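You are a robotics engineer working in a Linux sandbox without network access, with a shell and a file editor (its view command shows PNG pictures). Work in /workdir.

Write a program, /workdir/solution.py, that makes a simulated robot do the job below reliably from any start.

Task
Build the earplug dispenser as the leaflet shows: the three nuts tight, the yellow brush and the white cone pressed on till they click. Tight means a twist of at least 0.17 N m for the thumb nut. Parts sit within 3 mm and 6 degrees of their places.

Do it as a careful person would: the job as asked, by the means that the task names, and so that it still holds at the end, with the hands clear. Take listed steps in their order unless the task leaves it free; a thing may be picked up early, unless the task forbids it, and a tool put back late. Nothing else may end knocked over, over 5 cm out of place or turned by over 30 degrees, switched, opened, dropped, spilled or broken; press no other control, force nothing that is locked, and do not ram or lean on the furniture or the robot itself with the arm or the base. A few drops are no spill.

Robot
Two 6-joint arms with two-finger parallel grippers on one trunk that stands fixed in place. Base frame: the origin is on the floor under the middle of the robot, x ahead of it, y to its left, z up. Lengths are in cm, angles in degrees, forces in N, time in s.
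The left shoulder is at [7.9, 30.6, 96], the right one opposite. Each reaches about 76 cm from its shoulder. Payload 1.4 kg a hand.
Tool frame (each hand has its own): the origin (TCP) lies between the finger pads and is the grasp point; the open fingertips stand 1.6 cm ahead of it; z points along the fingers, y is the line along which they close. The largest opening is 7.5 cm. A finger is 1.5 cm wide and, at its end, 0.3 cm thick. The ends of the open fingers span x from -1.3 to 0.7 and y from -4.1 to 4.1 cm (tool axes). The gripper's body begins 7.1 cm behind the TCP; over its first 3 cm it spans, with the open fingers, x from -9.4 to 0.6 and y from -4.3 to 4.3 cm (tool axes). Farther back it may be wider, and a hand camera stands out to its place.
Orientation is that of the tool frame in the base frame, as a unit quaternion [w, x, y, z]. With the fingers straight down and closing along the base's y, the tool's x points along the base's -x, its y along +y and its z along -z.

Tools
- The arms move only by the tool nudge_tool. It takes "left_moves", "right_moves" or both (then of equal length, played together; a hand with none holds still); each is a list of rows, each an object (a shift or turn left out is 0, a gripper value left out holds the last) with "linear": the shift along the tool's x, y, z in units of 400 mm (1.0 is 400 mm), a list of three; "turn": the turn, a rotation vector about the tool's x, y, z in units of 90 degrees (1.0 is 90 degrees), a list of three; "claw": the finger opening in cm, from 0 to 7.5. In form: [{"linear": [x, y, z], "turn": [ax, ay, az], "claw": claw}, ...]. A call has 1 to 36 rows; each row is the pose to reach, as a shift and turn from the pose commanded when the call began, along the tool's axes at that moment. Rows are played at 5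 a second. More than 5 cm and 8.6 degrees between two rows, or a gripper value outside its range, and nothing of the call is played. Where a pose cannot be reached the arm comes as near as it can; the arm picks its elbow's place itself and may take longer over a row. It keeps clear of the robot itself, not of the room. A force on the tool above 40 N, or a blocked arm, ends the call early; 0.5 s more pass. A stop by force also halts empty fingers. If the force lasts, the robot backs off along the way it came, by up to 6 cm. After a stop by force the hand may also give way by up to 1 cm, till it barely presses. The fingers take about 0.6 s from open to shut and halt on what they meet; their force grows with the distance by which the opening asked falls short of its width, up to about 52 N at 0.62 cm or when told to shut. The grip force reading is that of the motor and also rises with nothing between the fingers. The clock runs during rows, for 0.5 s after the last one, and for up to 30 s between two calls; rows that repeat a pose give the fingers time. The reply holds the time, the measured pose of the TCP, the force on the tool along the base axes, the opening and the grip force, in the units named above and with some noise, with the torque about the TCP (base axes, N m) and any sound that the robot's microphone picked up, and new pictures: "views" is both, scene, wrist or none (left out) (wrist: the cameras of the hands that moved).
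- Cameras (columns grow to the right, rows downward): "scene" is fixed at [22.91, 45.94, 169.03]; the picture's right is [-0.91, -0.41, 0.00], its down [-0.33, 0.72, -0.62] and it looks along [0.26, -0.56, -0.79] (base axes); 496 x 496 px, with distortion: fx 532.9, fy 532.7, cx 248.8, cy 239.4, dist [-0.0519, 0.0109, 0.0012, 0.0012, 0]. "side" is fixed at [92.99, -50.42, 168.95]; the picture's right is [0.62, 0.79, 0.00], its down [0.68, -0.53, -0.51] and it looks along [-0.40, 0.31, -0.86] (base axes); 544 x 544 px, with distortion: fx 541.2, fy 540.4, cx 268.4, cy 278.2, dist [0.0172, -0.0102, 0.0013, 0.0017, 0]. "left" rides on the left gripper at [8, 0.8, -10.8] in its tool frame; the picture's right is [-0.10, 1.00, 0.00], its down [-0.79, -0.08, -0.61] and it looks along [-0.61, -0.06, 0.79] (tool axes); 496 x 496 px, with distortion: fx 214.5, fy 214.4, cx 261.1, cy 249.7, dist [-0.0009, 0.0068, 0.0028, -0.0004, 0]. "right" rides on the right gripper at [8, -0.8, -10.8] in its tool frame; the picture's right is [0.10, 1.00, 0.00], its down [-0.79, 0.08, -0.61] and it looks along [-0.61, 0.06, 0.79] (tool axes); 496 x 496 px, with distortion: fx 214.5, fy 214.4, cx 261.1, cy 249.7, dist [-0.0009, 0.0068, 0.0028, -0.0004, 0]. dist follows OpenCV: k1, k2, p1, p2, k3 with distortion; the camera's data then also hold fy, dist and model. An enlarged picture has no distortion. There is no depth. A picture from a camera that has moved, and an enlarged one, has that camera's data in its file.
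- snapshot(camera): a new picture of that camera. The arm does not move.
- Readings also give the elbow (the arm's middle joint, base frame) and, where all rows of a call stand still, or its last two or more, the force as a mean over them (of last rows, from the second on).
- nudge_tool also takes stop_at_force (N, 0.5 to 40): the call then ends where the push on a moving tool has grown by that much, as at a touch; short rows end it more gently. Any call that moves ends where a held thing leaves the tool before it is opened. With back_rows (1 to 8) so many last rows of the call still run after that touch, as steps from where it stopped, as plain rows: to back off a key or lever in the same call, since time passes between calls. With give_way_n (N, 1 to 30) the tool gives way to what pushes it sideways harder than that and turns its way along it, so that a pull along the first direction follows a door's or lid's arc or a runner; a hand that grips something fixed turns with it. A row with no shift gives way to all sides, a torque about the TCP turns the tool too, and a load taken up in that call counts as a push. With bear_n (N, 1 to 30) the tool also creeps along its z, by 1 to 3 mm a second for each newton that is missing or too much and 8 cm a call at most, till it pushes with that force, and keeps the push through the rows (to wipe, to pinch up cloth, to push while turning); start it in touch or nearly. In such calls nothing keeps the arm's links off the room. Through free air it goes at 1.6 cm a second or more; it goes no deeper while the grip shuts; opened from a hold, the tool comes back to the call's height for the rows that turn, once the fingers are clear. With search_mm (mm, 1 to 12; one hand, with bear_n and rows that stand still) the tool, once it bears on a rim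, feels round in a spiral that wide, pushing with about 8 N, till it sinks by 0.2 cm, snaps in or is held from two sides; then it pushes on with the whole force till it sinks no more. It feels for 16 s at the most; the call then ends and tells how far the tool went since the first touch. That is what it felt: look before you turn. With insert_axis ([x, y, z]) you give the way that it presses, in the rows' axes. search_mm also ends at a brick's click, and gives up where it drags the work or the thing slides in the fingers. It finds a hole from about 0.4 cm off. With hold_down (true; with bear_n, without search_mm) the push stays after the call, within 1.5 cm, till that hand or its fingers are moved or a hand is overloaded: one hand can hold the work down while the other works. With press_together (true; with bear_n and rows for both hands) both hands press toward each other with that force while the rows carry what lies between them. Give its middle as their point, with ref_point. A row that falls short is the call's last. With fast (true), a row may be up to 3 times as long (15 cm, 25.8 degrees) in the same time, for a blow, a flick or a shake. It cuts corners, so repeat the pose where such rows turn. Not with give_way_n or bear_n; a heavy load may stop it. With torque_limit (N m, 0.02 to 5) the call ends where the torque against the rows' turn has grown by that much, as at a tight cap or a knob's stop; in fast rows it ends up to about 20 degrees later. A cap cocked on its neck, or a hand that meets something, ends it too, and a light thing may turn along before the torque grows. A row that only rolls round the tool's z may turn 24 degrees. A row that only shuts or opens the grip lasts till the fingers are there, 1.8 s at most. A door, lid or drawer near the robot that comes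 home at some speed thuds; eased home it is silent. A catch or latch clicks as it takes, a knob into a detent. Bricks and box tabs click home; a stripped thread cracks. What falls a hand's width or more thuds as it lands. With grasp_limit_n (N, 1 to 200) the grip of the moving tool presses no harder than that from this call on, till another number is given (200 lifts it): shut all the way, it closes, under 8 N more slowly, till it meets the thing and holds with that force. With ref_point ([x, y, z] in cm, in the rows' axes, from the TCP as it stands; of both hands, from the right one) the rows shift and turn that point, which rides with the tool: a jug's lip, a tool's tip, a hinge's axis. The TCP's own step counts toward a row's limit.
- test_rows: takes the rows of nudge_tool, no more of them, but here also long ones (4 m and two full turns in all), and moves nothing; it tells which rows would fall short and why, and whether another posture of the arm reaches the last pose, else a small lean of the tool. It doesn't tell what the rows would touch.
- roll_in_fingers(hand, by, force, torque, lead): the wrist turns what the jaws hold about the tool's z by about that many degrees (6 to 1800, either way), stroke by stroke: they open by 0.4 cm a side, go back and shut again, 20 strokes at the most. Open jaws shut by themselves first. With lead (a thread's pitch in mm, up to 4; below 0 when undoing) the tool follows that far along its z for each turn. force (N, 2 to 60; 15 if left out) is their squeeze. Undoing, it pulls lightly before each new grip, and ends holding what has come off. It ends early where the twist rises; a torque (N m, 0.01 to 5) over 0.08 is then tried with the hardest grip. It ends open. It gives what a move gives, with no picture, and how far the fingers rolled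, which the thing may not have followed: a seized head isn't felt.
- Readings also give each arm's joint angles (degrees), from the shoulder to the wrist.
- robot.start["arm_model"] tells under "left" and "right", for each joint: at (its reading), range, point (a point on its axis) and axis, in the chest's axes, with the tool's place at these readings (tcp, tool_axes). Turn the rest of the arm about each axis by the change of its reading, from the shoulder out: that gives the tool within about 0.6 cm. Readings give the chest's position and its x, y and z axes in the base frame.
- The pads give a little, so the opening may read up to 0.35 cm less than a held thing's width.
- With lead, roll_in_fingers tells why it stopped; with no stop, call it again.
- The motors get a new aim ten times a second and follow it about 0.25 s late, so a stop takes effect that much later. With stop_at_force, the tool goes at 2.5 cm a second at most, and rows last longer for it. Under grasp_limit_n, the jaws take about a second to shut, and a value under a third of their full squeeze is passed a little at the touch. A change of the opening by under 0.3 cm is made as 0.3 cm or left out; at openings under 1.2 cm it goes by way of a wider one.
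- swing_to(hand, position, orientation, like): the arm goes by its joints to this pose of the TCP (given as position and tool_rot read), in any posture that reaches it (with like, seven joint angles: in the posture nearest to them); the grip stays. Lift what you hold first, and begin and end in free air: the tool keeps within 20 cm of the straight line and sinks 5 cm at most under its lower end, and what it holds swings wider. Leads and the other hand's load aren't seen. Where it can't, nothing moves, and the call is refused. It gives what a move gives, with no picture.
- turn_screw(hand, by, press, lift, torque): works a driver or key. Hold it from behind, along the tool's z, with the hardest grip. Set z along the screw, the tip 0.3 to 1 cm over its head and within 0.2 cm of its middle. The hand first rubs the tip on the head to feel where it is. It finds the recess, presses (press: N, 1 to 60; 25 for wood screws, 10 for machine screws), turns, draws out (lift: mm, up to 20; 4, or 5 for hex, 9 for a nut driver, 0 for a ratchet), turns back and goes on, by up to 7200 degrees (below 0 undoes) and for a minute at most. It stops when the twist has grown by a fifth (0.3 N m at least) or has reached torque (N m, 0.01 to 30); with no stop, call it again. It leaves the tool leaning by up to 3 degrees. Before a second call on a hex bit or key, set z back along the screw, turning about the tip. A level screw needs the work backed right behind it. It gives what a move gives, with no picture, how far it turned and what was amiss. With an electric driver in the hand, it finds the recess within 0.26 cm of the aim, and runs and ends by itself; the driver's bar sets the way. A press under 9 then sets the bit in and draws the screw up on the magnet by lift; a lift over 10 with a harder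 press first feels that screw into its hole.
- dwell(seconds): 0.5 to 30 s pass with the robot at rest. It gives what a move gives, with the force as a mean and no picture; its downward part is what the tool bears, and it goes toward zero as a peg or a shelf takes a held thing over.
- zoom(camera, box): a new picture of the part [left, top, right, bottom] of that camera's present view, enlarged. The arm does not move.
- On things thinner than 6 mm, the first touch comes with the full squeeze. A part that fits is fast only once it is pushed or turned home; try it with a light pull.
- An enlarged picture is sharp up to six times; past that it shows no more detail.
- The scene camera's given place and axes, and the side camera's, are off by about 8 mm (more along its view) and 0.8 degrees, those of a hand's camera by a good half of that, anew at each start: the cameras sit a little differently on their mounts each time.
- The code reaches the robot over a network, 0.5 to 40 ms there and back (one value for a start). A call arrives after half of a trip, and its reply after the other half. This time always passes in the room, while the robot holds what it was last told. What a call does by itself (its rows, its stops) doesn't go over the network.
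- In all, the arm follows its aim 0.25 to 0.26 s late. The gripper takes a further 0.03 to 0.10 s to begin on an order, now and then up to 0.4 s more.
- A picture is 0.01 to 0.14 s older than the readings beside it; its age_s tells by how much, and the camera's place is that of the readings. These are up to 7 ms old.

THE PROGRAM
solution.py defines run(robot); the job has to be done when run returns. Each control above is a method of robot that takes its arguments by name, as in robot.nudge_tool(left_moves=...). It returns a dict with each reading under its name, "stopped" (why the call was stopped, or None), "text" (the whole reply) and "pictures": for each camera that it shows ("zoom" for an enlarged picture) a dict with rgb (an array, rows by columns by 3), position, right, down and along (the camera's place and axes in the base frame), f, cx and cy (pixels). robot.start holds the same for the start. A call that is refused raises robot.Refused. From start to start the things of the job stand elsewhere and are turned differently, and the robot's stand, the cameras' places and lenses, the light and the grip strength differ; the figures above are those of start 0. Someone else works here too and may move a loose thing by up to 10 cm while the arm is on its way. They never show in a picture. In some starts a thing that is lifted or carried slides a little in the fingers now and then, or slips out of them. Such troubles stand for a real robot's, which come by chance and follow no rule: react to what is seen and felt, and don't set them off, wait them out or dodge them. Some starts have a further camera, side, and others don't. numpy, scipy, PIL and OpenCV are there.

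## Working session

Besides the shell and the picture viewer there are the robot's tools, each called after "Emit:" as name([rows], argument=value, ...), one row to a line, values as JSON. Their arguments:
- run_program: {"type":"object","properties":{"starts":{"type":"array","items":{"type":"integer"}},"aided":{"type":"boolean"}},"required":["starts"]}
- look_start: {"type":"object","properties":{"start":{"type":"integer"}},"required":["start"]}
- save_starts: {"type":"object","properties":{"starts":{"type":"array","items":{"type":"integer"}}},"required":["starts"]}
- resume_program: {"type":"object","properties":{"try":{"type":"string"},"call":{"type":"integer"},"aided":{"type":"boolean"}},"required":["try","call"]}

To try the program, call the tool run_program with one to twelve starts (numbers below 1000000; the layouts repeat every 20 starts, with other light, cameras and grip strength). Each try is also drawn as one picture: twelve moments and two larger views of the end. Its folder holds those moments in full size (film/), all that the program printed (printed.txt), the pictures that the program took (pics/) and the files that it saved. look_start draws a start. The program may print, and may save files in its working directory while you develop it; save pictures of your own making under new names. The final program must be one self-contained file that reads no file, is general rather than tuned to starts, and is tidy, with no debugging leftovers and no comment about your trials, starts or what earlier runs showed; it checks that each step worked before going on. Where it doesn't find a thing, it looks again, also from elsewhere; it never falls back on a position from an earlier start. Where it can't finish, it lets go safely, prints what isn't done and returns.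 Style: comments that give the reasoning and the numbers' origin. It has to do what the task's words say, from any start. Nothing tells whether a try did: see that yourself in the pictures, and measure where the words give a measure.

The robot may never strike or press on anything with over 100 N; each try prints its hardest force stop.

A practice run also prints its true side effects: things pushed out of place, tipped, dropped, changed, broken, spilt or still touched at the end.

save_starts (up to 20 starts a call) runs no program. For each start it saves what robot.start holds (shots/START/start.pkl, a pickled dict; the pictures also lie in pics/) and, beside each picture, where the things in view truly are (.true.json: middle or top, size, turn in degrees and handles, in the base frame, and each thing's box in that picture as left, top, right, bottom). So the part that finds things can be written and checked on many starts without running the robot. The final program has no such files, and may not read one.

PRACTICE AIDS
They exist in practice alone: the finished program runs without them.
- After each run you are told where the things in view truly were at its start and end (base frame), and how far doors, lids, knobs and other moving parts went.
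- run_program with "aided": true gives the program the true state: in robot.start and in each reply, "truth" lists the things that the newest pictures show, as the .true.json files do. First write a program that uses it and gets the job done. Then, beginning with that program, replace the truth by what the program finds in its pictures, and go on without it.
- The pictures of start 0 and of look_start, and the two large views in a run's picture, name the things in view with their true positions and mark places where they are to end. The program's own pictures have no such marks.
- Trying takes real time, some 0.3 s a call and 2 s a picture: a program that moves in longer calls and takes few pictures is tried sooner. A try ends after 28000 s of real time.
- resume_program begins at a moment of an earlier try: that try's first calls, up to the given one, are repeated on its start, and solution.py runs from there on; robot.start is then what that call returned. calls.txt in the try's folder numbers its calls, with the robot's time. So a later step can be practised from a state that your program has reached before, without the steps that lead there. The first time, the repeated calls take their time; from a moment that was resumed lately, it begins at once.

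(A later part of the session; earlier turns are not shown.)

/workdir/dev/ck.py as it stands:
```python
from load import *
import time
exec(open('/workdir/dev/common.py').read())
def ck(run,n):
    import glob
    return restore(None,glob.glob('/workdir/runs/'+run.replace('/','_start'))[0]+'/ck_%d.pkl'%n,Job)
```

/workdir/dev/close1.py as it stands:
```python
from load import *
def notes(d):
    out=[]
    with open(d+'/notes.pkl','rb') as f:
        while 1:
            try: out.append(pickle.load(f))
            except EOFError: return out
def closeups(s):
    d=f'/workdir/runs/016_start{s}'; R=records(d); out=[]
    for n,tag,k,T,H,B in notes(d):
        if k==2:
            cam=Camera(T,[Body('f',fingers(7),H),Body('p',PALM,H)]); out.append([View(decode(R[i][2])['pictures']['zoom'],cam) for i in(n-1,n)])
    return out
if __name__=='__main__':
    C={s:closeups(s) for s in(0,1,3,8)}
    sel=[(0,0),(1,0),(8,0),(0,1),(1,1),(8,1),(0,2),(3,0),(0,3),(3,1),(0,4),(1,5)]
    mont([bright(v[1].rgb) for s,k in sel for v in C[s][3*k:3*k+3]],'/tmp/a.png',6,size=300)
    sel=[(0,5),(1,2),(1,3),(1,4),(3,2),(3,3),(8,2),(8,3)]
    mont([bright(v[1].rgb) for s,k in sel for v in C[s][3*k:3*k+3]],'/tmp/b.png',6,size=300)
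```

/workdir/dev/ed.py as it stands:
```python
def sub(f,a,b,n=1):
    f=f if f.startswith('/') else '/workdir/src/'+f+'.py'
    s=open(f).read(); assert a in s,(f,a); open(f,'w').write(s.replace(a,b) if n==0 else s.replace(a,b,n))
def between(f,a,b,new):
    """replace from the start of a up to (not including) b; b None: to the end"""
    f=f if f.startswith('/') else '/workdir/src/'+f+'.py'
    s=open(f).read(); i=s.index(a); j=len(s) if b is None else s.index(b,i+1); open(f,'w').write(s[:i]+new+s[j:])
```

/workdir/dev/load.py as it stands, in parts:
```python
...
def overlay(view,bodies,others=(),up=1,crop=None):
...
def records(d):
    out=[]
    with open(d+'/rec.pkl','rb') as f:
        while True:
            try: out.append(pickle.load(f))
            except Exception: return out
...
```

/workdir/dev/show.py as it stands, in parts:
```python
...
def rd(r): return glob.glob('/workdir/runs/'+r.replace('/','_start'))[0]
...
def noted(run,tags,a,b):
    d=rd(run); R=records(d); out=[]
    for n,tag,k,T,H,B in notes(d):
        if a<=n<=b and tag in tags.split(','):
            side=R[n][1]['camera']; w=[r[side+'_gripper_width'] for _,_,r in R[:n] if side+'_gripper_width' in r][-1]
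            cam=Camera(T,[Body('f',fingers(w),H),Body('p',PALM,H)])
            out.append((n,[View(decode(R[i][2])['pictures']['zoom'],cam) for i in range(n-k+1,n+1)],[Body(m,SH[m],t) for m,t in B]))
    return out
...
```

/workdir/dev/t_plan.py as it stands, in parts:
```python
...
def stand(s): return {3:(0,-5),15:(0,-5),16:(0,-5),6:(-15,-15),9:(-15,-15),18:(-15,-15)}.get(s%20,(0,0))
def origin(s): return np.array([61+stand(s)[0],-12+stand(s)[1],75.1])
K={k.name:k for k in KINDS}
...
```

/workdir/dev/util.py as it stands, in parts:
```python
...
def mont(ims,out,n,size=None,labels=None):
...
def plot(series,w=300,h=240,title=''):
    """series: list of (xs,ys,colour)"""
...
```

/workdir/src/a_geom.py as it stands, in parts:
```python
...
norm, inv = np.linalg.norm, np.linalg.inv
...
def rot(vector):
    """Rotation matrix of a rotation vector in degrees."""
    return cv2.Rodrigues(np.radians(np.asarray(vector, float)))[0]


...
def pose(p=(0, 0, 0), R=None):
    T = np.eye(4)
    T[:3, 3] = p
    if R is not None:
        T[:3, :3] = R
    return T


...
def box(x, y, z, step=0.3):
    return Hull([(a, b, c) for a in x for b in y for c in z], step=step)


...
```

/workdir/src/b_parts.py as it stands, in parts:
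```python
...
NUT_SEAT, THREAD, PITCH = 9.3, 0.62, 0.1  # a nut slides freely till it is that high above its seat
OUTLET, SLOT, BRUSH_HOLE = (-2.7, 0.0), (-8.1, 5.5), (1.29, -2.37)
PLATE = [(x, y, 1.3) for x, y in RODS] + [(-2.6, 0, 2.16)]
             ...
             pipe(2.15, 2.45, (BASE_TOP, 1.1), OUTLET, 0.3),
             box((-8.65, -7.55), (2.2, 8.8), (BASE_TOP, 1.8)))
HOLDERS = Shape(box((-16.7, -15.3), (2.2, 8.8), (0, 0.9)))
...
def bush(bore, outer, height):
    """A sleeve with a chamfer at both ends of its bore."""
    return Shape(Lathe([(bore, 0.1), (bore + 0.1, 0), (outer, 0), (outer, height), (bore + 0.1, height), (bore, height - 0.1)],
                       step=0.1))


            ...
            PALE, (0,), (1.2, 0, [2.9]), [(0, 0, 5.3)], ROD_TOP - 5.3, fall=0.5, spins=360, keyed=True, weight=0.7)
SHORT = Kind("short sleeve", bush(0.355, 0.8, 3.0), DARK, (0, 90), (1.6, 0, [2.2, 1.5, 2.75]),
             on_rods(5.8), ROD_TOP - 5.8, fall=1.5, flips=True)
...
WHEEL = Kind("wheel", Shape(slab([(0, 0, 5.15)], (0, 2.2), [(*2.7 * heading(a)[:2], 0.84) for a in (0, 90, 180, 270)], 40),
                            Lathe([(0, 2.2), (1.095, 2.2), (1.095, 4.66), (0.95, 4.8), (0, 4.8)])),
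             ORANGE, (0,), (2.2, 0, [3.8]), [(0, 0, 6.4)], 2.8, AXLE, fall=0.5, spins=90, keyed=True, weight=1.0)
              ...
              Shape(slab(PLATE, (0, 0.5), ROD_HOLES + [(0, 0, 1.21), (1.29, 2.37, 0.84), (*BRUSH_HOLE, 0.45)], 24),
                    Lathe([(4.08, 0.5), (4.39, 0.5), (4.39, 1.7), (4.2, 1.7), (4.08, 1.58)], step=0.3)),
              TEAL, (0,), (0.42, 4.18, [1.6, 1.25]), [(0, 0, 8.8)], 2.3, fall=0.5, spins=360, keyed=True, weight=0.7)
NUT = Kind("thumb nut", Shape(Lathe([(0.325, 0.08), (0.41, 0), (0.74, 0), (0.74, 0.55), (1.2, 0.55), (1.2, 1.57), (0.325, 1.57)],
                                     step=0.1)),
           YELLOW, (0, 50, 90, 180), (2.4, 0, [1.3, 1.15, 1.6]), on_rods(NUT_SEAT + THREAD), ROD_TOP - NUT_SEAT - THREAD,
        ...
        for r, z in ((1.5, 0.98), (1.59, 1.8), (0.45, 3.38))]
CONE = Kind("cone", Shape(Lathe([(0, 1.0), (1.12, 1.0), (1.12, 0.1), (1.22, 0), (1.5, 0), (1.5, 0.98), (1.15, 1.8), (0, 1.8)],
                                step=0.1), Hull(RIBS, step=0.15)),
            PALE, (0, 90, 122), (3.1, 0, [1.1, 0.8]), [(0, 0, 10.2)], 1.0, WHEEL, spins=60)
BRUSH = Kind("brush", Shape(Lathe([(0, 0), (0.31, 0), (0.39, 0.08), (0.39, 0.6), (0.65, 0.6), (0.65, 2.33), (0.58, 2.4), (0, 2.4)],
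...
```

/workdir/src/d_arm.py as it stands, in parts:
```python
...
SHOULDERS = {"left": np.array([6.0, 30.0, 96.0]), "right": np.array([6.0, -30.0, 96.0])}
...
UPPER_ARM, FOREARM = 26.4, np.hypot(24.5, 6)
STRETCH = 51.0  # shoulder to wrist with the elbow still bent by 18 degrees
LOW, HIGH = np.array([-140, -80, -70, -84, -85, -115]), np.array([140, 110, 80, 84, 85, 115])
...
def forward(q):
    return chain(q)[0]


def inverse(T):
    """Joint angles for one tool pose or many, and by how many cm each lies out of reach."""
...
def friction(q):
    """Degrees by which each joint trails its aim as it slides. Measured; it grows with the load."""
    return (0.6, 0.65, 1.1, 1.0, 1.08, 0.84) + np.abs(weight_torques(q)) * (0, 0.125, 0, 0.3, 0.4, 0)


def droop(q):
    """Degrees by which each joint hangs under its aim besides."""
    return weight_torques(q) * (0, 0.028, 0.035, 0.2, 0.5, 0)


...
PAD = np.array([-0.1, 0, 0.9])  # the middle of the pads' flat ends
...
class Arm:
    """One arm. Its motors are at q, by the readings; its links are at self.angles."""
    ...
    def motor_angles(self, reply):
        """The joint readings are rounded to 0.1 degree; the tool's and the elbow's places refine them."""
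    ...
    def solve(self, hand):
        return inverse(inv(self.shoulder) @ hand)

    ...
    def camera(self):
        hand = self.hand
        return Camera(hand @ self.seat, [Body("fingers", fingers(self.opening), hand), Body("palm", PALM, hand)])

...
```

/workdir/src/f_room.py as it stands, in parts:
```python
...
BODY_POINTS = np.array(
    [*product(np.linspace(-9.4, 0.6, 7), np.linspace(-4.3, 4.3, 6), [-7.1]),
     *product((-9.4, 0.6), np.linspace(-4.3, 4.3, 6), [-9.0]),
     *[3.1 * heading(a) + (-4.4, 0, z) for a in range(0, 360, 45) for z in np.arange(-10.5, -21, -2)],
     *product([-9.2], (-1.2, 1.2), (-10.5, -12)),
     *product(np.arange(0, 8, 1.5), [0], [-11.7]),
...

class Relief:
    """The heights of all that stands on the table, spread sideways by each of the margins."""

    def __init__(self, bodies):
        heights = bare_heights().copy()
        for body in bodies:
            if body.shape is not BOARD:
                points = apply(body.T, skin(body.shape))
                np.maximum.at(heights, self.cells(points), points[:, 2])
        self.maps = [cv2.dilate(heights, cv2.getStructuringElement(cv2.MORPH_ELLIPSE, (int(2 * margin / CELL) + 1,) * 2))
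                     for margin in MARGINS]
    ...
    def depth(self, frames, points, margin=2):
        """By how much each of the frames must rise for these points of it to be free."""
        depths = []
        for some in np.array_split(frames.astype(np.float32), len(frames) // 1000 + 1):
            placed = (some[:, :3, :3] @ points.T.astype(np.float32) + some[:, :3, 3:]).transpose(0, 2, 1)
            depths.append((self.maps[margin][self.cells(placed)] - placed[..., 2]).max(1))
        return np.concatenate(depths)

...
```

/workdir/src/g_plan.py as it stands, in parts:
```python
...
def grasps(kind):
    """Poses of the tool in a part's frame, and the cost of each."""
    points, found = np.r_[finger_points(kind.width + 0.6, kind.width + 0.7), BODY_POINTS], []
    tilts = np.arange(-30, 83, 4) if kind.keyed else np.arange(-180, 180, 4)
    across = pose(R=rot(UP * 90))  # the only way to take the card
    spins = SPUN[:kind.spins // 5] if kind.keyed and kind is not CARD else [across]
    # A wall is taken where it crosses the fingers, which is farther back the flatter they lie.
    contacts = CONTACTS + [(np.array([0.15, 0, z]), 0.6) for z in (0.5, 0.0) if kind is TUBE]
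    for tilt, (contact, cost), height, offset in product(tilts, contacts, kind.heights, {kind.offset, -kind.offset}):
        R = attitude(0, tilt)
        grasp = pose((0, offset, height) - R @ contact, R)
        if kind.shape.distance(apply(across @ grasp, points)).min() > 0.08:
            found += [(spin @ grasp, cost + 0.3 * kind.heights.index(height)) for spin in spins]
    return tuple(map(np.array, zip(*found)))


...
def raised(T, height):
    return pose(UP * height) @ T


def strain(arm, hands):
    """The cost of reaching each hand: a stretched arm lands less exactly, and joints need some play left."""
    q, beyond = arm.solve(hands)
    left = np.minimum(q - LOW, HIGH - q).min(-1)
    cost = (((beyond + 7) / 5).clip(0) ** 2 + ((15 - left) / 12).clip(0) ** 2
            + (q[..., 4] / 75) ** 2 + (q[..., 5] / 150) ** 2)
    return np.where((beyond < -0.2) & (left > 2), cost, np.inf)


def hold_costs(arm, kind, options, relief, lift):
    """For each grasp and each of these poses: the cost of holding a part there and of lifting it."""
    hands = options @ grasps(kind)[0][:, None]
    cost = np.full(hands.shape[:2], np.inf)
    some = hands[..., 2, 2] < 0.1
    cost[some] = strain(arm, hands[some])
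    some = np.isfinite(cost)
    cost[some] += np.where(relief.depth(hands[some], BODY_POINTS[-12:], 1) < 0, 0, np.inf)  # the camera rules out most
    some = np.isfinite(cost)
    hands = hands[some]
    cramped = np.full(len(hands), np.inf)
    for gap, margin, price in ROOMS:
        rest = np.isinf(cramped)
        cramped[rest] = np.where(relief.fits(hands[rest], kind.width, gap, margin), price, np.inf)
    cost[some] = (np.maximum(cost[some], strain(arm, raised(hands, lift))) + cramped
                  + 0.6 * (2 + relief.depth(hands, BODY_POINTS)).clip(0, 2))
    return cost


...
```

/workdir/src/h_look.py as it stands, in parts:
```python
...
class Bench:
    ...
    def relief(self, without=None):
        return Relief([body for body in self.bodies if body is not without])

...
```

```bash
cd /workdir/dev; cat > s_.py <<'E'
from ed import *
sub('b_parts','(0.74, 0), (0.74, 0.55), (1.2, 0.55), (1.2, 1.57), (0.325, 1.57)],\n                                     step=0.1)),',
 '(0.754, 0), (0.754, 0.56), (1.217, 0.56), (1.217, 1.59),\n                                      (0.325, 1.59)], step=0.1)),')
sub('b_parts','(-2.7, 0.0), (-8.1, 5.5)','(-2.65, 0.0), (-8.3, 5.5)')
sub('b_parts','(1.095, 2.2), (1.095, 4.66)','(1.088, 2.2), (1.088, 4.66)')
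sub('b_parts','(4.39, 0.5), (4.39, 1.7)','(4.37, 0.5), (4.37, 1.7)')
sub('b_parts','(1.5, 0), (1.5, 0.98), (1.15','(1.515, 0), (1.515, 0.98), (1.15')
sub('b_parts','(3.1, 0, [1.1, 0.8])','(3.1, 0, [1.1, 0.8, 1.7])')
sub('b_parts','bush(0.355, 0.8, 3.0)','bush(0.355, 0.797, 3.0)')
sub('g_plan','np.arange(-180, 180, 4)','np.r_[-180:180:4, 46:63:4]  # far off, each degree counts')
between('g_plan','def strain(','def hold_costs','''def trunk_clearance(arm, hands):
    """How far each hand is from where the robot refuses to go. Balls, box and post were fitted to test_rows' answers."""
    balls = np.array([(0, 0, 0, 6), (9, 0, -11, 4), (-4.4, 4, -8, 6), (-4.4, -4, -8, 6), (-4.4, 0, -16.6, 6)])
    placed = pose(SHOULDERS[arm.side]) @ inv(arm.shoulder) @ hands @ np.c_[balls[:, :3], np.ones(len(balls))].T
    x, y, z = placed[..., 0, :], np.abs(placed[..., 1, :]), placed[..., 2, :]
    trunk, post = norm(np.array([x - 14, y - 40, z - 88]).clip(0), axis=0), np.hypot(x - 6, y - 30) - 3
    return (np.minimum(trunk, post) - balls[:, 3]).min(-1)


def strain(arm, hands):
    """The cost of reaching each hand: a stretched arm lands less exactly, and joints need some play left."""
    q, beyond = arm.solve(hands)
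    left, clearance = np.minimum(q - LOW, HIGH - q).min(-1), trunk_clearance(arm, hands)
    cost = (((beyond + 7.3) / 5).clip(0) ** 2 + (2 * beyond + 2).clip(0) ** 2 + ((15 - left) / 12).clip(0) ** 2
            + ((5 - clearance) / 2).clip(0) ** 2 + (q[..., 4] / 75) ** 2 + (q[..., 5] / 150) ** 2)
    return np.where((beyond < -0.15) & (left > 2) & (clearance > 1.5), cost, np.inf)


''')
sub('d_arm','STRETCH = 51.0  # shoulder to wrist with the elbow still bent by 18 degrees','STRETCH = 51.3  # shoulder to wrist with the elbow still bent by 13 degrees')
sub('g_plan','''                  + 0.6 * (2 + relief.depth(hands, BODY_POINTS)).clip(0, 2))''','''                  + 0.6 * (2 + relief.depth(hands, BODY_POINTS)).clip(0, 2)
                  + 1.5 * relief.depth(raised(hands, lift - 2.5), SIGHT_LINE, 0).clip(0, 1))''')
sub('f_room','''

class Relief:''','''
SIGHT_LINE = np.linspace((8, 0, -10.8), PAD, 30)[:26]  # from the camera nearly to the pads


class Relief:''')
E
python s_.py; sed -i 's/def origin(s): return np.array(\[61+stand/def origin(s): return np.array([61+float(os.environ.get("DX",0))+stand/' t_plan.py; DX=0.6 timeout 570 python t_plan.py | sed 's/ |cu[^|]*//; s/|ax[^|]*//; s/|li.*L/|li L/' | cut -c1-330
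```

```text
1:|lo 0.4R56>56 0.1L58>58 5.0L14>76R40>40 |sh 0.3R56>56 0.0R48>48 0.0R40>40 |gl 3.1R56>56 |wh 1.9L66>66 |co 0.0R46>46 |th 0.0R59>60 0.4R59>62 3.8R51>52 |br 14.2L71>20R44>44 |co 2.4R44>44 |ca 2.8L54>54 |tu 0.2R58>58 |li 0.0R51>52 40s 412M
2:|lo 0.4R56>56 0.1L58>58 4.6L57>58R40>40 |sh 0.3R56>56 0.0R48>48 1.3R23>68 |gl 3.1R56>56 |wh 1.9L66>66 |co 0.1R42>42 |th 0.0R57>60 0.4R60>62 3.5R52>52 |br 7.9R44>44 |co 2.4R44>44 |ca 2.8L54>54 |tu 1.1R64>64 |li 0.0R51>56 28s 419M
0:|lo 0.4R56>56 5.0L14>76R48>48 9.8L55>54R40>40 |sh 0.0R60>60 0.0R48>48 0.0R41>40 |gl 3.1R56>56 |wh 1.9L66>66 |co 0.0R46>46 |th 0.0R59>60 0.3L54>56 0.1R61>40 |br 8.0R45>44 |co 7.9R17>26R46>44 |ca 2.8L54>54 |tu 0.1R53>58 |li 0.0R51>52 87s 412M
3:|lo 0.1R55>56 0.7R56>56 4.0L43>44R40>40 |sh 0.0R58>58 0.0R44>44 4.1R53>50 |gl 1.6R52>52 |wh 4.1L50>50R54>54 |co 0.0R42>42 |th 0.0R56>58 0.4R44>46 2.6R42>48 |br 6.6R49>48 |co 6.2R52>50 |ca 3.7R22>22 |tu 1.8R66>72 |li 0.0R60>68 29s 422M
4:|lo 0.4R56>56 0.0R48>48 4.0L24>24R40>40 |sh 0.0R60>60 0.0R48>48 0.0R40>40 |gl 3.1R56>56 |wh 1.9L66>66 |co 0.0R46>46 |th 0.0R58>60 0.0L61>62 0.0R37>40 |br 8.0R45>44 |co 2.5R44>44 |ca 2.8L54>54 |tu 1.7R64>72 |li 0.0R51>52 25s 484M
5:|lo 0.4R56>56 0.0R50>50 0.8R60>60 |sh 0.0R60>60 0.0R48>48 2.9R52>50 |gl 3.1R56>56 |wh 1.9L66>66 |co 0.0R46>46 |th 0.0R58>60 0.7L78>64 2.9R12>48 |br 7.9R45>44 |co 2.4R44>44 |ca 2.8L54>54 |tu 0.0R50>50 |li 0.0R46>52 18s 422M
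6:|lo 0.0R35>36 0.0R32>32 0.0R28>28 |sh 0.0R25>24 0.0R33>32 1.4R22>68 |gl 0.9R20>20 |wh 0.1R42>42 |co 0.0R10>10 |th 0.0R22>24 0.1R13>16 3.2R21>72 |br 1.8R17>16 |co 6.4R51>76R8>8 |ca 0.6R22>22 |tu 0.0R44>44 |li 0.0R19>20 27s 484M
7:|lo 0.4R56>56 0.1L58>58 4.0L24>24R40>40 |sh 0.0R60>60 0.0R48>48 0.0R40>40 |gl 3.1R56>56 |wh 1.9L66>66 |co 0.1R42>42 |th 0.0R58>60 0.5R52>54 2.9R42>48 |br 13.5R55>56 |co 2.9R41>40 |ca 2.8L54>54 |tu 2.5R65>72 |li 0.0R51>52 27s 422M
9:|lo 0.0R44>44 0.0R28>28 0.6R12>12 |sh 0.0R24>24 0.1R4>4 2.2R34>56 |gl 0.9R20>20 |wh 0.1R42>42 |co 0.0R10>10 |th 0.0R24>24 0.2R4>4 1.2R28>24 |br 1.8R16>16 |co 0.2R13>12 |ca 0.6R22>22 |tu 0.0R50>58 |li 0.0R19>20 24s 422M
8:|lo 0.4R56>56 0.2L58>58 4.0L36>36R40>40 |sh 0.3R57>56 0.0R49>48 0.0R41>40 |gl 3.1R56>56 |wh 1.9L66>66 |co 0.1R42>42 |th 0.0R58>60 0.0L57>60 0.0R38>40 |br 8.0R44>44 |co 2.4R44>44 |ca 2.8L54>54 |tu 0.1R58>58 |li 0.0R51>52 28s 484M
10:|lo 0.5R55>56 1.8L57>58 6.3L20>68R40>40 |sh 0.0R60>60 0.0R48>48 0.0R40>40 |gl 3.1R56>56 |wh 1.9L66>66 |co 0.1R42>42 |th 0.0R58>60 0.4R60>62 0.0R38>40 |br 8.0R44>44 |co 2.9R41>40 |ca 2.8L54>54 |tu 0.2R58>58 |li 0.0R51>52 28s 422M
11:|lo 0.4R56>56 0.0R48>48 2.7R60>60 |sh 0.0R60>60 0.0R48>48 2.3R51>52 |gl 3.1R56>56 |wh 1.9L66>66 |co 0.0R46>46 |th 0.0R58>60 0.1L70>72 1.1R62>36 |br 17.5R4>2R62>28R44>44 |co 3.1R45>44 |ca 2.8L54>54 |tu 1.4R64>64 |li 0.0R47>52 60s 484M
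13:|lo 0.4R56>56 0.1L58>58 1.0R60>60 |sh 0.0R60>60 0.0R49>48 0.0R40>40 |gl 3.1R56>56 |wh 1.9L66>66 |co 0.0R46>46 |th 0.0R58>60 0.5R53>54 4.1R53>56 |br 7.9R44>44 |co 3.5R44>44 |ca 2.8L54>54 |tu 1.7R66>72 |li 0.0R51>52 20s 484M
12:|lo 0.4R56>56 0.1L58>58 4.0L19>20R40>40 |sh 0.0R60>60 0.0R48>48 0.0R40>40 |gl 3.1R56>56 |wh 1.9L66>66 |co 0.0R46>46 |th 0.0R59>60 0.0L58>60 2.9R7>52 |br 11.6R50>52 |co 7.8R19>22R46>44 |ca 2.8L54>54 |tu 2.4R64>72 |li 0.0R50>56 71s 422M
14:|lo 0.4R56>56 0.1L58>58 4.9L24>68R40>40 |sh 0.3R56>56 0.0R49>48 3.9R54>52 |gl 3.1R56>56 |wh 1.9L66>66 |co 0.0R46>46 |th 0.0R57>60 0.4R61>62 2.9R42>48 |br 8.0R44>44 |co 2.4R44>44 |ca 2.8L54>54 |tu 0.0R58>58 |li 0.0R54>62 28s 484M
16:|lo 4.1L32>32R56>56 1.4L58>58 5.0L57>58R40>40 |sh 0.0R58>58 0.0R45>44 0.1R36>36 |gl 1.6R52>52 |wh 4.1L50>50R54>54 |co 0.1R46>46 |th 0.0R57>58 0.9R56>40 2.5R7>48 |br 6.6R48>48 |co 2.1R40>40 |ca 3.7R22>22 |tu 0.1R58>58 |li 0.0R49>50 34s 484M
15:|lo 0.1R56>56 0.0R48>48 1.3R58>58 |sh 0.0R58>58 0.0R44>44 5.0R54>52 |gl 1.6R52>52 |wh 4.1L50>50R54>54 |co 0.0R42>42 |th 0.0R55>58 0.4R44>46 0.2R37>40 |br 16.0R8>10R62>28R48>48 |co 2.1R40>40 |ca 3.7R22>22 |tu 3.1R65>72 |li 0.0R50>50 52s 482M
17:|lo 0.4R56>56 0.0R46>46 4.0L20>20R40>40 |sh 0.0R60>60 0.0R48>48 1.4R23>68 |gl 3.1R56>56 |wh 1.9L66>66 |co 0.1R42>42 |th 0.0R58>60 0.4R61>62 3.6R38>52 |br 8.0R44>44 |co 2.4R44>44 |ca 2.8L54>54 |tu 0.0R58>58 |li 0.0R47>52 29s 484M
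18:|lo 0.0R28>28 0.1L57>58 0.5R40>40 |sh 0.0R25>24 0.0R38>36 0.0R30>28 |gl 0.9R20>20 |wh 0.1R42>42 |co 0.0R10>10 |th 0.0R34>36 0.1R16>16 0.1R14>16 |br 1.7R17>16 |co 1.0R30>28 |ca 0.6R22>22 |tu 0.1R49>58 |li 0.0R19>20 22s 485M
19:|lo 0.4R56>56 0.3L56>56 4.0L52>52R40>40 |sh 0.0R60>60 0.0R49>48 0.0R40>40 |gl 3.1R56>56 |wh 1.9L66>66 |co 0.0R46>46 |th 0.0R57>60 0.3L57>60 2.9R51>52 |br 8.0R45>44 |co 2.8R41>40 |ca 2.8L54>54 |tu 0.2R51>58 |li 0.0R51>52 25s 484M
```

```bash
cd /workdir/dev; cat > s_.py <<'E'
from show import *
I=[]
for run,a,b in(('026/120',905,923),('026/121',846,846)):
    for n,V,B in noted(run,'held,confirm',a,b)[-3:]: I.append(overlay(V[1],B,V[1].camera.blockers))
mont(I,'/tmp/a.png',2,size=496)
E
python s_.py
```

```text
(no output)
```

View /tmp/a.png

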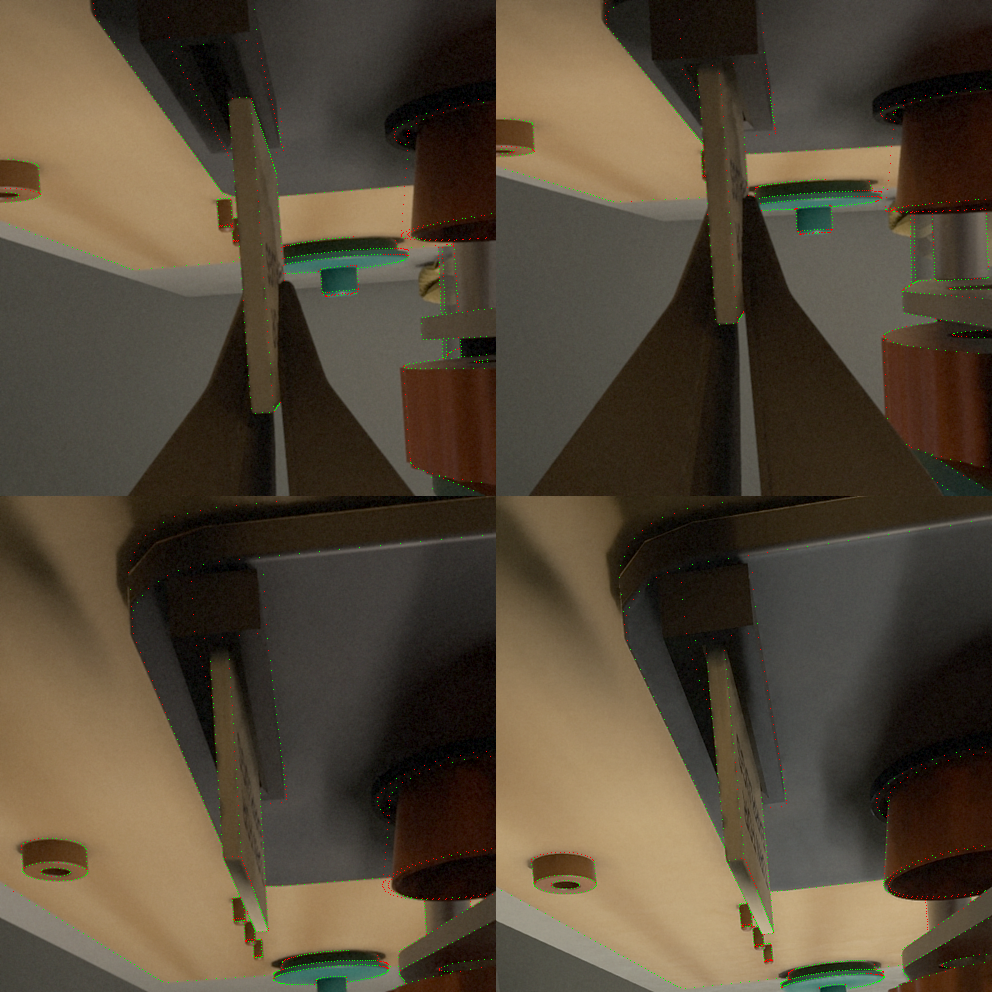

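```bash
cd /workdir/dev; cat > s_.py <<'E'
from ed import *
sub('b_parts','(-2.65, 0.0)','(-2.7, 0.0)')
sub('b_parts','box((-8.65, -7.55)','box((-9.0, -7.6)')
E
python s_.py; awk '$1>=400 && $1<=469' ../runs/026_start121/log.txt | grep -v " look " | cut -c1-110; echo; awk '$1>=404 && $1<=468' ../runs/026_start120/log.txt | grep -v " look " | cut -c1-110; echo; cat ../runs/026*/log.txt | awk '$2=="settle"{n[$3]++; t+=$3} END{for(k=0;k<=10;k++) printf "%d:%d ",k,n[k]; print t}'; python show.py 026/121 right 407 421
```

```text
400 confirm short sleeve 0.57 [ 0.17 -0.01 -0.14 -0.26 1.45 0. ]
400 SAVED real 1313
400 LEG glide ring right 2.43 True 620.20
403 refit glide ring 0.74 [-6.79 32.7 0.53] 1.70
406 refit glide ring 0.70 [-6.7 32.87 0.66] 0.26
412 settle 5 0.93
419 settle 6 9.81
420 took glide ring right 0.00 38.10 [ 0.36 0.32 1.17 1.11 -1.81 -0.66]
421 TROUBLE the fingers missed the glide ring
428 found glide ring 0.44 [-6.8 32.69 0.84] 1.29
428 LEG glide ring right 6.06 True 664.00
431 refit glide ring 0.72 [-6.76 32.75 0.47] 1.75
434 refit glide ring 0.73 [-6.95 32.72 0.42] 0.83
436 settle 1 0.75
442 settle 5 1.27
443 took glide ring right 2.44 54.50 [-0.12 -0.04 0.07 -0.36 -0.06 -0.55]
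447 held glide ring 0.65 0.67 0.40 [-0.44 -0.01 -0.08] [-0.19 -1.09 0.28]
450 settle 2 0.93
452 held glide ring 0.67 0.63 0.07 [-0.31 -0. -0.19] [-0.04 1.28 0.05]
459 settle 7 1.55
459 sink [0.17 0.08 0.71] [0.4, -0.5, -0.5]
460 sink [-0.04 0.01 -0.49] [-0.2, -0.2, -0.4]
462 held glide ring 0.62 0.59 0.07 [-0.34 -0. -0.21] [-0.22 -0.29 0.32]
462 engaged [ 0. 0.04 -0.48]
462 down 2.92 [ 0. 0.01 2.92 0.24 1.16 -0.43] [-0.2, -0.2, -0.4]
463 down 0.24 [ 0.05 -0.09 0.24 -0.24 -0.37 0.03] [1.1, 0.1, -0.5]
464 down 0.22 [ 0.14 -0.03 0.22 0.12 -0.53 -0.03] [-0.1, -0.1, -1.1]
469 confirm glide ring 0.55 [ 0.2 0.09 -0.01 -0.16 0.9 -0. ]
469 SAVED real 1526
469 LEG wheel left 1.96 True 340.00

404 confirm short sleeve 0.64 [ 0.13 0.05 -0.09 0.22 -0.21 -0. ]
404 SAVED real 1281
404 LEG glide ring right 2.67 True 650.70
407 refit glide ring 0.78 [-6.84 32.66 0.6 ] 1.31
410 refit glide ring 0.73 [-6.74 32.75 0.72] 0.10
413 settle 2 0.44
420 settle 6 1.84
421 took glide ring right 2.42 52.40 [-0.18 -0.17 0.07 -0.14 0.2 0.27]
425 held glide ring 0.63 0.63 -0.01 [-0.03 0.02 -0.03] [ 0.7 2.7 -0.89]
426 settle 0 0.31
428 held glide ring 0.66 0.60 0.05 [-0.07 0.02 -0.03] [-0.06 0.31 0.07]
438 settle 10 1.83
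438 sink [0.13 0.05 0.52] [0.5, 0.1, -0.4]
439 sink [0.03 0.02 0.08] [0.0, 0.7, 0.2]
440 sink [-0.05 0.07 -0.25] [-1.8, -0.9, 2.1]
441 sink [-0.01 -0.02 -0.32] [-3.4, -0.7, 2.4]
442 sink [-0.03 0.02 -0.39] [-3.7, -0.9, 2.6]
443 sink [-0.01 0.02 -0.44] [-3.5, -1.0, 2.6]
444 sink [ 0.03 0.04 -0.45] [-3.1, -0.8, 2.8]
446 held glide ring 0.62 0.56 0.06 [-0.04 -0.03 -0.01] [ 0.62 2.1 -0.79]
446 engaged [ 0.2 0.05 -0.3 ]
449 held glide ring 0.62 0.59 0.08 [-0.08 0.03 -0.03] [-0.03 -0.05 0.04]
454 settle 5 1.39
454 sink [0.2 0.09 0.43] [0.1, 0.8, -0.3]
455 sink [ 0.1 0.03 -0.14] [-0.5, 0.1, -0.3]
456 sink [ 0.03 0.07 -0.34] [-1.1, -1.0, 0.8]
457 sink [ 0.04 0.05 -0.37] [-3.7, -1.2, 2.3]
458 sink [ 0.1 0.07 -0.43] [-4.0, -1.0, 3.0]
459 sink [ 0.15 0.08 -0.61] [-2.2, 0.1, 2.0]
461 held glide ring 0.64 0.59 -0.01 [-0.06 -0.01 -0.05] [ 0.07 -0.26 -0.09]
461 engaged [ 0.21 0.07 -0.46]
461 down 2.94 [ 0.06 0.02 2.94 0.45 -1.34 1.23] [-2.2, 0.1, 2.0]
462 down 0.28 [ 0.2 0.08 0.28 0.23 -0.56 0.25] [0.4, 0.3, 0.4]
463 down 0.17 [ 0.17 -0.05 0.17 0.19 -0.48 -0.25] [-0.2, -0.2, -0.2]
468 confirm glide ring 0.65 [ 0.11 0.03 -0.02 -0.34 0.75 -0. ]
468 SAVED real 1572
468 LEG wheel left 1.59 True 403.70

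0:106 1:64 2:43 3:22 4:17 5:15 6:6 7:7 8:3 9:0 10:7 538
407 nudge 11 [ 49.65  76.41 -54.31  10.5  -10.32   1.7 ] [53.68, 21.72, 82.03] [-5.0, -5.5, 0.2] 4.18 
408 nudge 4 [-0.17  0.41 -0.31  1.09  0.81  0.  ] [53.48, 21.52, 81.41] [-2.4, -3.0, 0.0] 4.18 
409 nudge 4 [ 0.2   1.6  -0.08  0.11 -0.49 -0.1 ] [53.11, 21.24, 79.55] [-1.4, -2.2, -1.8] 4.18 
410 nudge 4 [-0.1  -2.4   2.33 -0.39  0.2   0.1 ] [53.09, 21.13, 80.79] [3.6, 3.9, -0.8] 4.18 
411 nudge 4 [ 0.06  0.17  2.57 -2.8   0.29 -0.  ] [52.85, 21.08, 79.55] [0.2, -0.1, -1.1] 4.18 
412 nudge 4 [-0.08 -1.7   1.9  -1.83 -0.   -0.3 ] [53.13, 21.21, 80.7] [-1.6, -1.4, 0.1] 4.18 
413 nudge 7 [ 0.3   3.98 -6.    2.52 -1.09  0.3 ] [53.34, 21.59, 79.67] [-3.5, -4.8, -0.4] 4.18 
414 nudge 4 [-0.49  0.17 -0.19  0.9   2.29 -0.  ] [53.18, 21.49, 79.28] [3.0, 3.3, -1.7] 4.18 
415 nudge 4 [ 0.04 -0.16  1.3  -0.4  -0.31 -0.  ] [52.99, 21.2, 78.64] [-1.6, -2.9, -1.6] 4.18 
416 nudge 4 [ 0.83  0.45 -0.11 -1.58 -2.69  0.  ] [52.99, 21.59, 78.74] [4.6, 5.3, -0.5] 4.18 
417 nudge 4 [-0.09 -1.26  0.39 -0.19 -0.49  0.  ] [53.33, 21.61, 80.03] [0.0, -2.0, 0.9] 4.18 
418 nudge 4 [ 0.    0.03 -0.02  0.16  0.19 -0.  ] [53.29, 21.63, 79.95] [-0.5, -0.4, 0.0] 4.18 
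419 nudge 4 [-0.07 -0.12 -0.17 -0.28 -0.01 -0.  ] [53.47, 21.7, 80.3] [-2.9, -3.3, 0.1] 4.18 
420 nudge 6 [-0.04 -0.06  0.1  -0.1   0.    0.  ] [53.51, 21.67, 80.33] [-4.5, -4.7, -0.5] 0.0 
421 nudge 3 [ 0.04 -0.02 -0.13  0.08 -0.01 -0.  ] [53.5, 21.73, 80.43] [-5.6, -5.6, -0.6] 4.2 
```

```bash
cd /workdir/dev; cat lag2.py | head -40; cat > aims.py <<'E'
from ck import *
from show import rd
def aims(run,side):
    """per nudge: n, q before, aims of the rows, q after, reply"""
    R=records(rd(run)); A=Arm.__new__(Arm); A.side=side; q=A.motor_angles(R[0][2]); T=forward(q); out=[]
    for i,(n,k,r) in enumerate(R):
        if n=='swing_to' and k['hand']==side:
            w,x,y,z=k['orientation']; T=pose(k['position']-SHOULDERS[side],Rotation.from_quat([x,y,z,w]).as_matrix()); q=A.motor_angles(r)
        if side+'_moves' in k:
            Ts=np.array([T@pose(40*np.array(m['linear']),rot(90*np.array(m['turn']))) for m in k[side+'_moves']]); T=Ts[-1]; q1=A.motor_angles(r)
            out.append((i,q,inverse(Ts)[0],q1,r)); q=q1
    return out
if __name__=='__main__':
    for i,q,a,q1,r in aims(sys.argv[1],sys.argv[2]):
        if int(sys.argv[3])<=i<=int(sys.argv[4]): print(i,len(a),'lead',(a[-2]-q)[:5],'moved',(q1-q)[:5],'lag',(a[-2]-q1)[:5],'rest',(a[-1]-q1)[:5],'fr',friction(q)[1:4],droop(q)[1:4])
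E
python aims.py 026/121 right 407 442
```

```text
from lag1 import *
CK='/workdir/runs/017_start8/ck_443.pkl'
def data(pats):
    D=[]
    for d in sum([sorted(glob.glob('/workdir/runs/'+p)) for p in pats],[]):
        M=moves(d,CK if os.path.basename(d)[:3] in('018','020','022','023','025') else None)
        for side in('right','left'):
            D.append([m for m in M if m['side']==side and len(m['aims'])>3 and not m['r']['stopped'] and np.allclose(m['aims'][-2],m['aims'][-3]) and m['r'][side+'_ft_force'][2]<1.5])
    return D
if __name__=='__main__':
    D=data(sys.argv[1:]); P=[]
    for X in('tau','q'):
      for j in range(6):
        S=[]
        for k,M in enumerate(D):
            M=[m for m in M if abs(m['aims'][-2]-m['aims'][-1])[j]>.3 and abs(m['q1']-m['q0'])[j]>.08]
            S.append(([m['q1'][j] if X=='q' else weight_torques(m['q1'])[j] if j not in(0,5) else m['beyond'] for m in M],[np.clip((m['aims'][-2]-m['q1'])[j],-4,4) for m in M],'rb'[k%2]))
        P.append(plot(S,title=f'J{j+1} {X}',w=300,h=330))
    mont(P,'/tmp/a.png',6)
    for g in(0,.15,.3,.5):
      for L in(30,100,1e4):
        E=[[] for j in range(6)]
        for M in D:
            x=np.zeros((6,2))
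            for m in M:
                x*=np.exp(-norm(m['q1']-m['q0'])/L); d=m['aims'][-2]-m['aims'][-1]; fr,dr=friction(m['q1']),droop(m['q1'])
                for j in range(6):
                    if abs(d[j])>.3:
                        s=np.sign(d[j]); e=np.clip((m['aims'][-2]-m['q1'])[j]+dr[j]-s*fr[j]-x[j,int(s>0)],-1,1); x[j,int(s>0)]+=g*e
                        if len(m['aims'])==4: E[j].append(e)
        print(g,L,np.array([np.sqrt(np.mean(np.square(e))) for e in E]).round(3).tolist())
        if not g: print([len(e) for e in E]); break
407 11 lead [  3.03  10.25 -14.73   9.78 -11.22] moved [  2.33   7.04 -13.61   7.89  -9.93] lag [ 0.7   3.21 -1.12  1.88 -1.3 ] rest [ 0.19  0.56 -0.12  0.45 -0.25] fr [2.44 1.1  1.43] [0.4  0.22 0.29]
408 4 lead [-0.02  3.26 -0.4   2.4   1.76] moved [-0.17  0.41 -0.31  1.09  0.81] lag [ 0.15  2.85 -0.09  1.31  0.95] rest [ 0.15  0.2  -0.09 -0.12 -0.09] fr [2.49 1.1  1.42] [0.41 0.22 0.28]
409 4 lead [ 0.91  3.29 -0.27 -0.16 -1.93] moved [ 0.2   1.6  -0.08  0.11 -0.49] lag [ 0.71  1.69 -0.19 -0.27 -1.44] rest [ 0.21 -1.05 -0.19 -0.27 -0.4 ] fr [2.49 1.1  1.42] [0.41 0.22 0.28]
410 4 lead [ 0.08 -3.8  -0.27 -0.16  1.3 ] moved [-0.1  -2.4   2.33 -0.39  0.2 ] lag [ 0.18 -1.4  -2.6   0.22  1.1 ] rest [ 0.18  1.21 -2.6   0.22  0.02] fr [2.49 1.1  1.41] [0.41 0.22 0.27]
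411 4 lead [ 0.08  2.84 -0.67 -2.7   1.38] moved [ 0.06  0.17  2.57 -2.8   0.29] lag [ 0.02  2.67 -3.24  0.1   1.09] rest [ 0.02  0.21 -3.24  1.54 -0.01] fr [2.48 1.1  1.41] [0.41 0.22 0.27]
412 4 lead [ 0.07 -3.23 -1.04 -1.9  -0.06] moved [-0.08 -1.7   1.9  -1.83 -0.  ] lag [ 0.15 -1.53 -2.94 -0.08 -0.06] rest [ 0.15  0.99 -2.94  1.22 -0.06] fr [2.48 1.1  1.41] [0.41 0.22 0.27]
413 7 lead [ 0.95  6.66 -8.24  4.39 -2.24] moved [ 0.3   3.98 -6.    2.52 -1.09] lag [ 0.65  2.67 -2.24  1.88 -1.15] rest [ 0.12  0.3  -1.24  0.74 -0.03] fr [2.47 1.1  1.42] [0.41 0.22 0.28]
414 4 lead [-1.06 -0.01 -1.26  2.67  3.48] moved [-0.49  0.17 -0.19  0.9   2.29] lag [-0.57 -0.18 -1.07  1.77  1.19] rest [-0.04 -0.18 -1.07  0.63  0.08] fr [2.49 1.1  1.42] [0.41 0.22 0.28]
415 4 lead [ 0.04 -0.1  -1.14  1.83 -1.54] moved [ 0.04 -0.16  1.3  -0.4  -0.31] lag [-0.    0.06 -2.44  2.23 -1.23] rest [-0.    0.06 -2.44  1.04 -0.1 ] fr [2.49 1.1  1.41] [0.41 0.22 0.27]
416 4 lead [ 1.33 -0.04 -1.52 -2.03 -4.09] moved [ 0.83  0.45 -0.11 -1.58 -2.69] lag [ 0.49 -0.49 -1.41 -0.45 -1.4 ] rest [-0.05 -0.49 -1.41  0.85 -0.25] fr [2.49 1.1  1.41] [0.41 0.22 0.27]
417 4 lead [ 0.02 -3.06 -1.45  2.26 -1.8 ] moved [-0.09 -1.26  0.39 -0.19 -0.49] lag [ 0.11 -1.8  -1.84  2.45 -1.31] rest [ 0.11  0.58 -1.84  1.21 -0.13] fr [2.49 1.1  1.41] [0.41 0.22 0.28]
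418 4 lead [ 0.02  2.81 -1.58  2.4   1.33] moved [ 0.    0.03 -0.02  0.16  0.19] lag [ 0.02  2.78 -1.55  2.24  1.14] rest [ 0.02  0.53 -1.55  0.89 -0.04] fr [2.49 1.1  1.42] [0.41 0.22 0.28]
419 4 lead [ 0.02  3.09 -1.57  0.67 -0.08] moved [-0.07 -0.12 -0.17 -0.28 -0.01] lag [ 0.09  3.21 -1.4   0.95 -0.07] rest [ 0.09  0.87 -1.4   0.95 -0.07] fr [2.49 1.1  1.42] [0.41 0.22 0.28]
420 6 lead [ 0.09  0.87 -1.4   0.95 -0.07] moved [-0.04 -0.06  0.1  -0.1   0.  ] lag [ 0.13  0.93 -1.5   1.04 -0.08] rest [ 0.13  0.93 -1.5   1.04 -0.08] fr [2.49 1.1  1.42] [0.41 0.22 0.28]
421 3 lead [ 0.13  0.93 -1.5   1.04 -0.08] moved [ 0.04 -0.02 -0.13  0.08 -0.01] lag [ 0.09  0.95 -1.37  0.96 -0.07] rest [ 0.09  0.95 -1.37  0.96 -0.07] fr [2.49 1.1  1.42] [0.41 0.22 0.28]
422 11 lead [-0.59 -5.69 -4.74  7.81  1.16] moved [ 0.06 -3.57 -3.63  6.63  0.12] lag [-0.65 -2.12 -1.11  1.18  1.04] rest [-0.12  0.35 -0.12 -0.22 -0.15] fr [2.49 1.1  1.42] [0.41 0.22 0.28]
423 15 lead [  2.03 -40.23  33.81  22.33   6.79] moved [  1.47 -37.96  32.98  20.7    5.61] lag [ 0.56 -2.27  0.83  1.63  1.18] rest [ 0.03 -0.25 -0.17  0.32 -0.01] fr [2.49 1.1  1.42] [0.41 0.23 0.28]
426 13 lead [-8.3  -3.89  4.01 -2.7  15.79] moved [-7.58 -1.67  3.21 -1.51 14.59] lag [-0.71 -2.22  0.8  -1.18  1.2 ] rest [-0.18 -0.15 -0.34  0.08 -0.  ] fr [2.05 1.1  1.34] [0.31 0.22 0.22]
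429 13 lead [  4.31  31.21 -36.33  15.53  -8.29] moved [  3.63  28.69 -34.23  13.51  -7.02] lag [ 0.68  2.52 -2.11  2.02 -1.26] rest [ 0.12  0.12 -0.95  0.82 -0.09] fr [2.03 1.1  1.34] [0.31 0.22 0.22]
432 15 lead [ -1.65   9.38  12.52 -44.69   5.51] moved [ -2.27   6.43  12.61 -44.01   6.22] lag [ 0.62  2.95 -0.09 -0.68 -0.71] rest [ 0.04  0.39 -1.34  0.79  0.49] fr [2.35 1.1  1.28] [0.38 0.21 0.19]
435 9 lead [ 1.66  4.17  4.19 -7.16 -5.52] moved [ 1.13  1.68  4.18 -6.22 -4.39] lag [ 0.53  2.49  0.02 -0.95 -1.12] rest [-0.06 -0.16 -1.09  0.41 -0.01] fr [2.45 1.1  1.43] [0.4  0.22 0.29]
436 4 lead [ 0.01 -0.24 -0.45 -1.94 -1.36] moved [-0.02  0.   -0.06 -0.27 -0.  ] lag [ 0.03 -0.24 -0.39 -1.68 -1.35] rest [ 0.03 -0.24 -0.39 -0.32 -0.24] fr [2.44 1.1  1.43] [0.4  0.22 0.29]
437 7 lead [-0.67  4.06 -2.21 -2.25 -1.26] moved [ 0.05  1.92 -0.25 -1.54 -0.11] lag [-0.72  2.14 -1.95 -0.72 -1.16] rest [-0.13 -0.51 -0.84  0.68  0.01] fr [2.44 1.1  1.43] [0.4  0.22 0.29]
438 4 lead [ 0.01 -3.18 -0.44 -0.11 -1.44] moved [ 0.1  -0.82 -0.14  0.03 -0.21] lag [-0.09 -2.36 -0.29 -0.14 -1.23] rest [-0.09  0.29 -0.29 -0.14 -0.06] fr [2.44 1.1  1.43] [0.4  0.22 0.29]
439 4 lead [ 0.01  2.9  -0.43  1.72 -1.68] moved [-0.02  1.08 -0.05  0.08 -0.61] lag [ 0.03  1.81 -0.38  1.65 -1.07] rest [ 0.03 -0.76 -0.38  0.25  0.11] fr [2.44 1.1  1.44] [0.4  0.22 0.29]
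440 4 lead [ 0.01 -3.34 -0.43  1.83  1.41] moved [ 0.02 -0.24 -0.04  0.84  0.02] lag [-0.01 -3.1  -0.39  0.99  1.39] rest [-0.01 -0.62 -0.39 -0.46  0.22] fr [2.44 1.1  1.43] [0.4  0.22 0.29]
441 4 lead [ 0.01 -3.33 -0.43 -0.13  0.06] moved [ 0.02 -0.64  0.08 -0.02 -0.02] lag [-0.01 -2.69 -0.51 -0.12  0.09] rest [-0.01 -0.16 -0.51 -0.12  0.09] fr [2.44 1.1  1.43] [0.4  0.22 0.29]
442 4 lead [ 0.01 -0.31 -0.42  1.47  0.06] moved [ 0.01 -0.03  0.27 -0.01  0.01] lag [-0.   -0.27 -0.69  1.48  0.06] rest [-0.   -0.27 -0.69  0.1   0.06] fr [2.44 1.1  1.43] [0.4  0.22 0.29]
```

```bash
cd /workdir/dev; grep -n "def plot" -A3 util.py | head; cat > s_.py <<'E'
from aims import *
P=[]
for run in('026/120','026/121','026/123','026/126'):
    M=aims(run,'right')+aims(run,'left'); M=[m for m in M if len(m[2])>3 and np.allclose(m[2][-2],m[2][-3]) and not np.allclose(m[2][-2],m[2][-1])]
    S=[]
    for sg,c in((0,'g'),(1,'r'),(-1,'b')):
        K=[m for m in M if np.sign((m[2][-2]-m[2][-1])[2].round(1))==sg]
        S.append(([m[3][2] for m in K],[np.clip((m[2][-2]-m[3])[2],-4,4) for m in K],c))
    P.append(plot(S,title=run,w=600,h=400))
mont(P,'/tmp/a.png',2)
E
python s_.py
```

```text
13:def plot(series,w=300,h=240,title=''):
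14-    """series: list of (xs,ys,colour)"""
15-    import cv2
16-    im=np.full((h,w,3),255,'uint8'); X=np.concatenate([np.ravel(s[0]) for s in series]); Y=np.concatenate([np.ravel(s[1]) for s in series])
```

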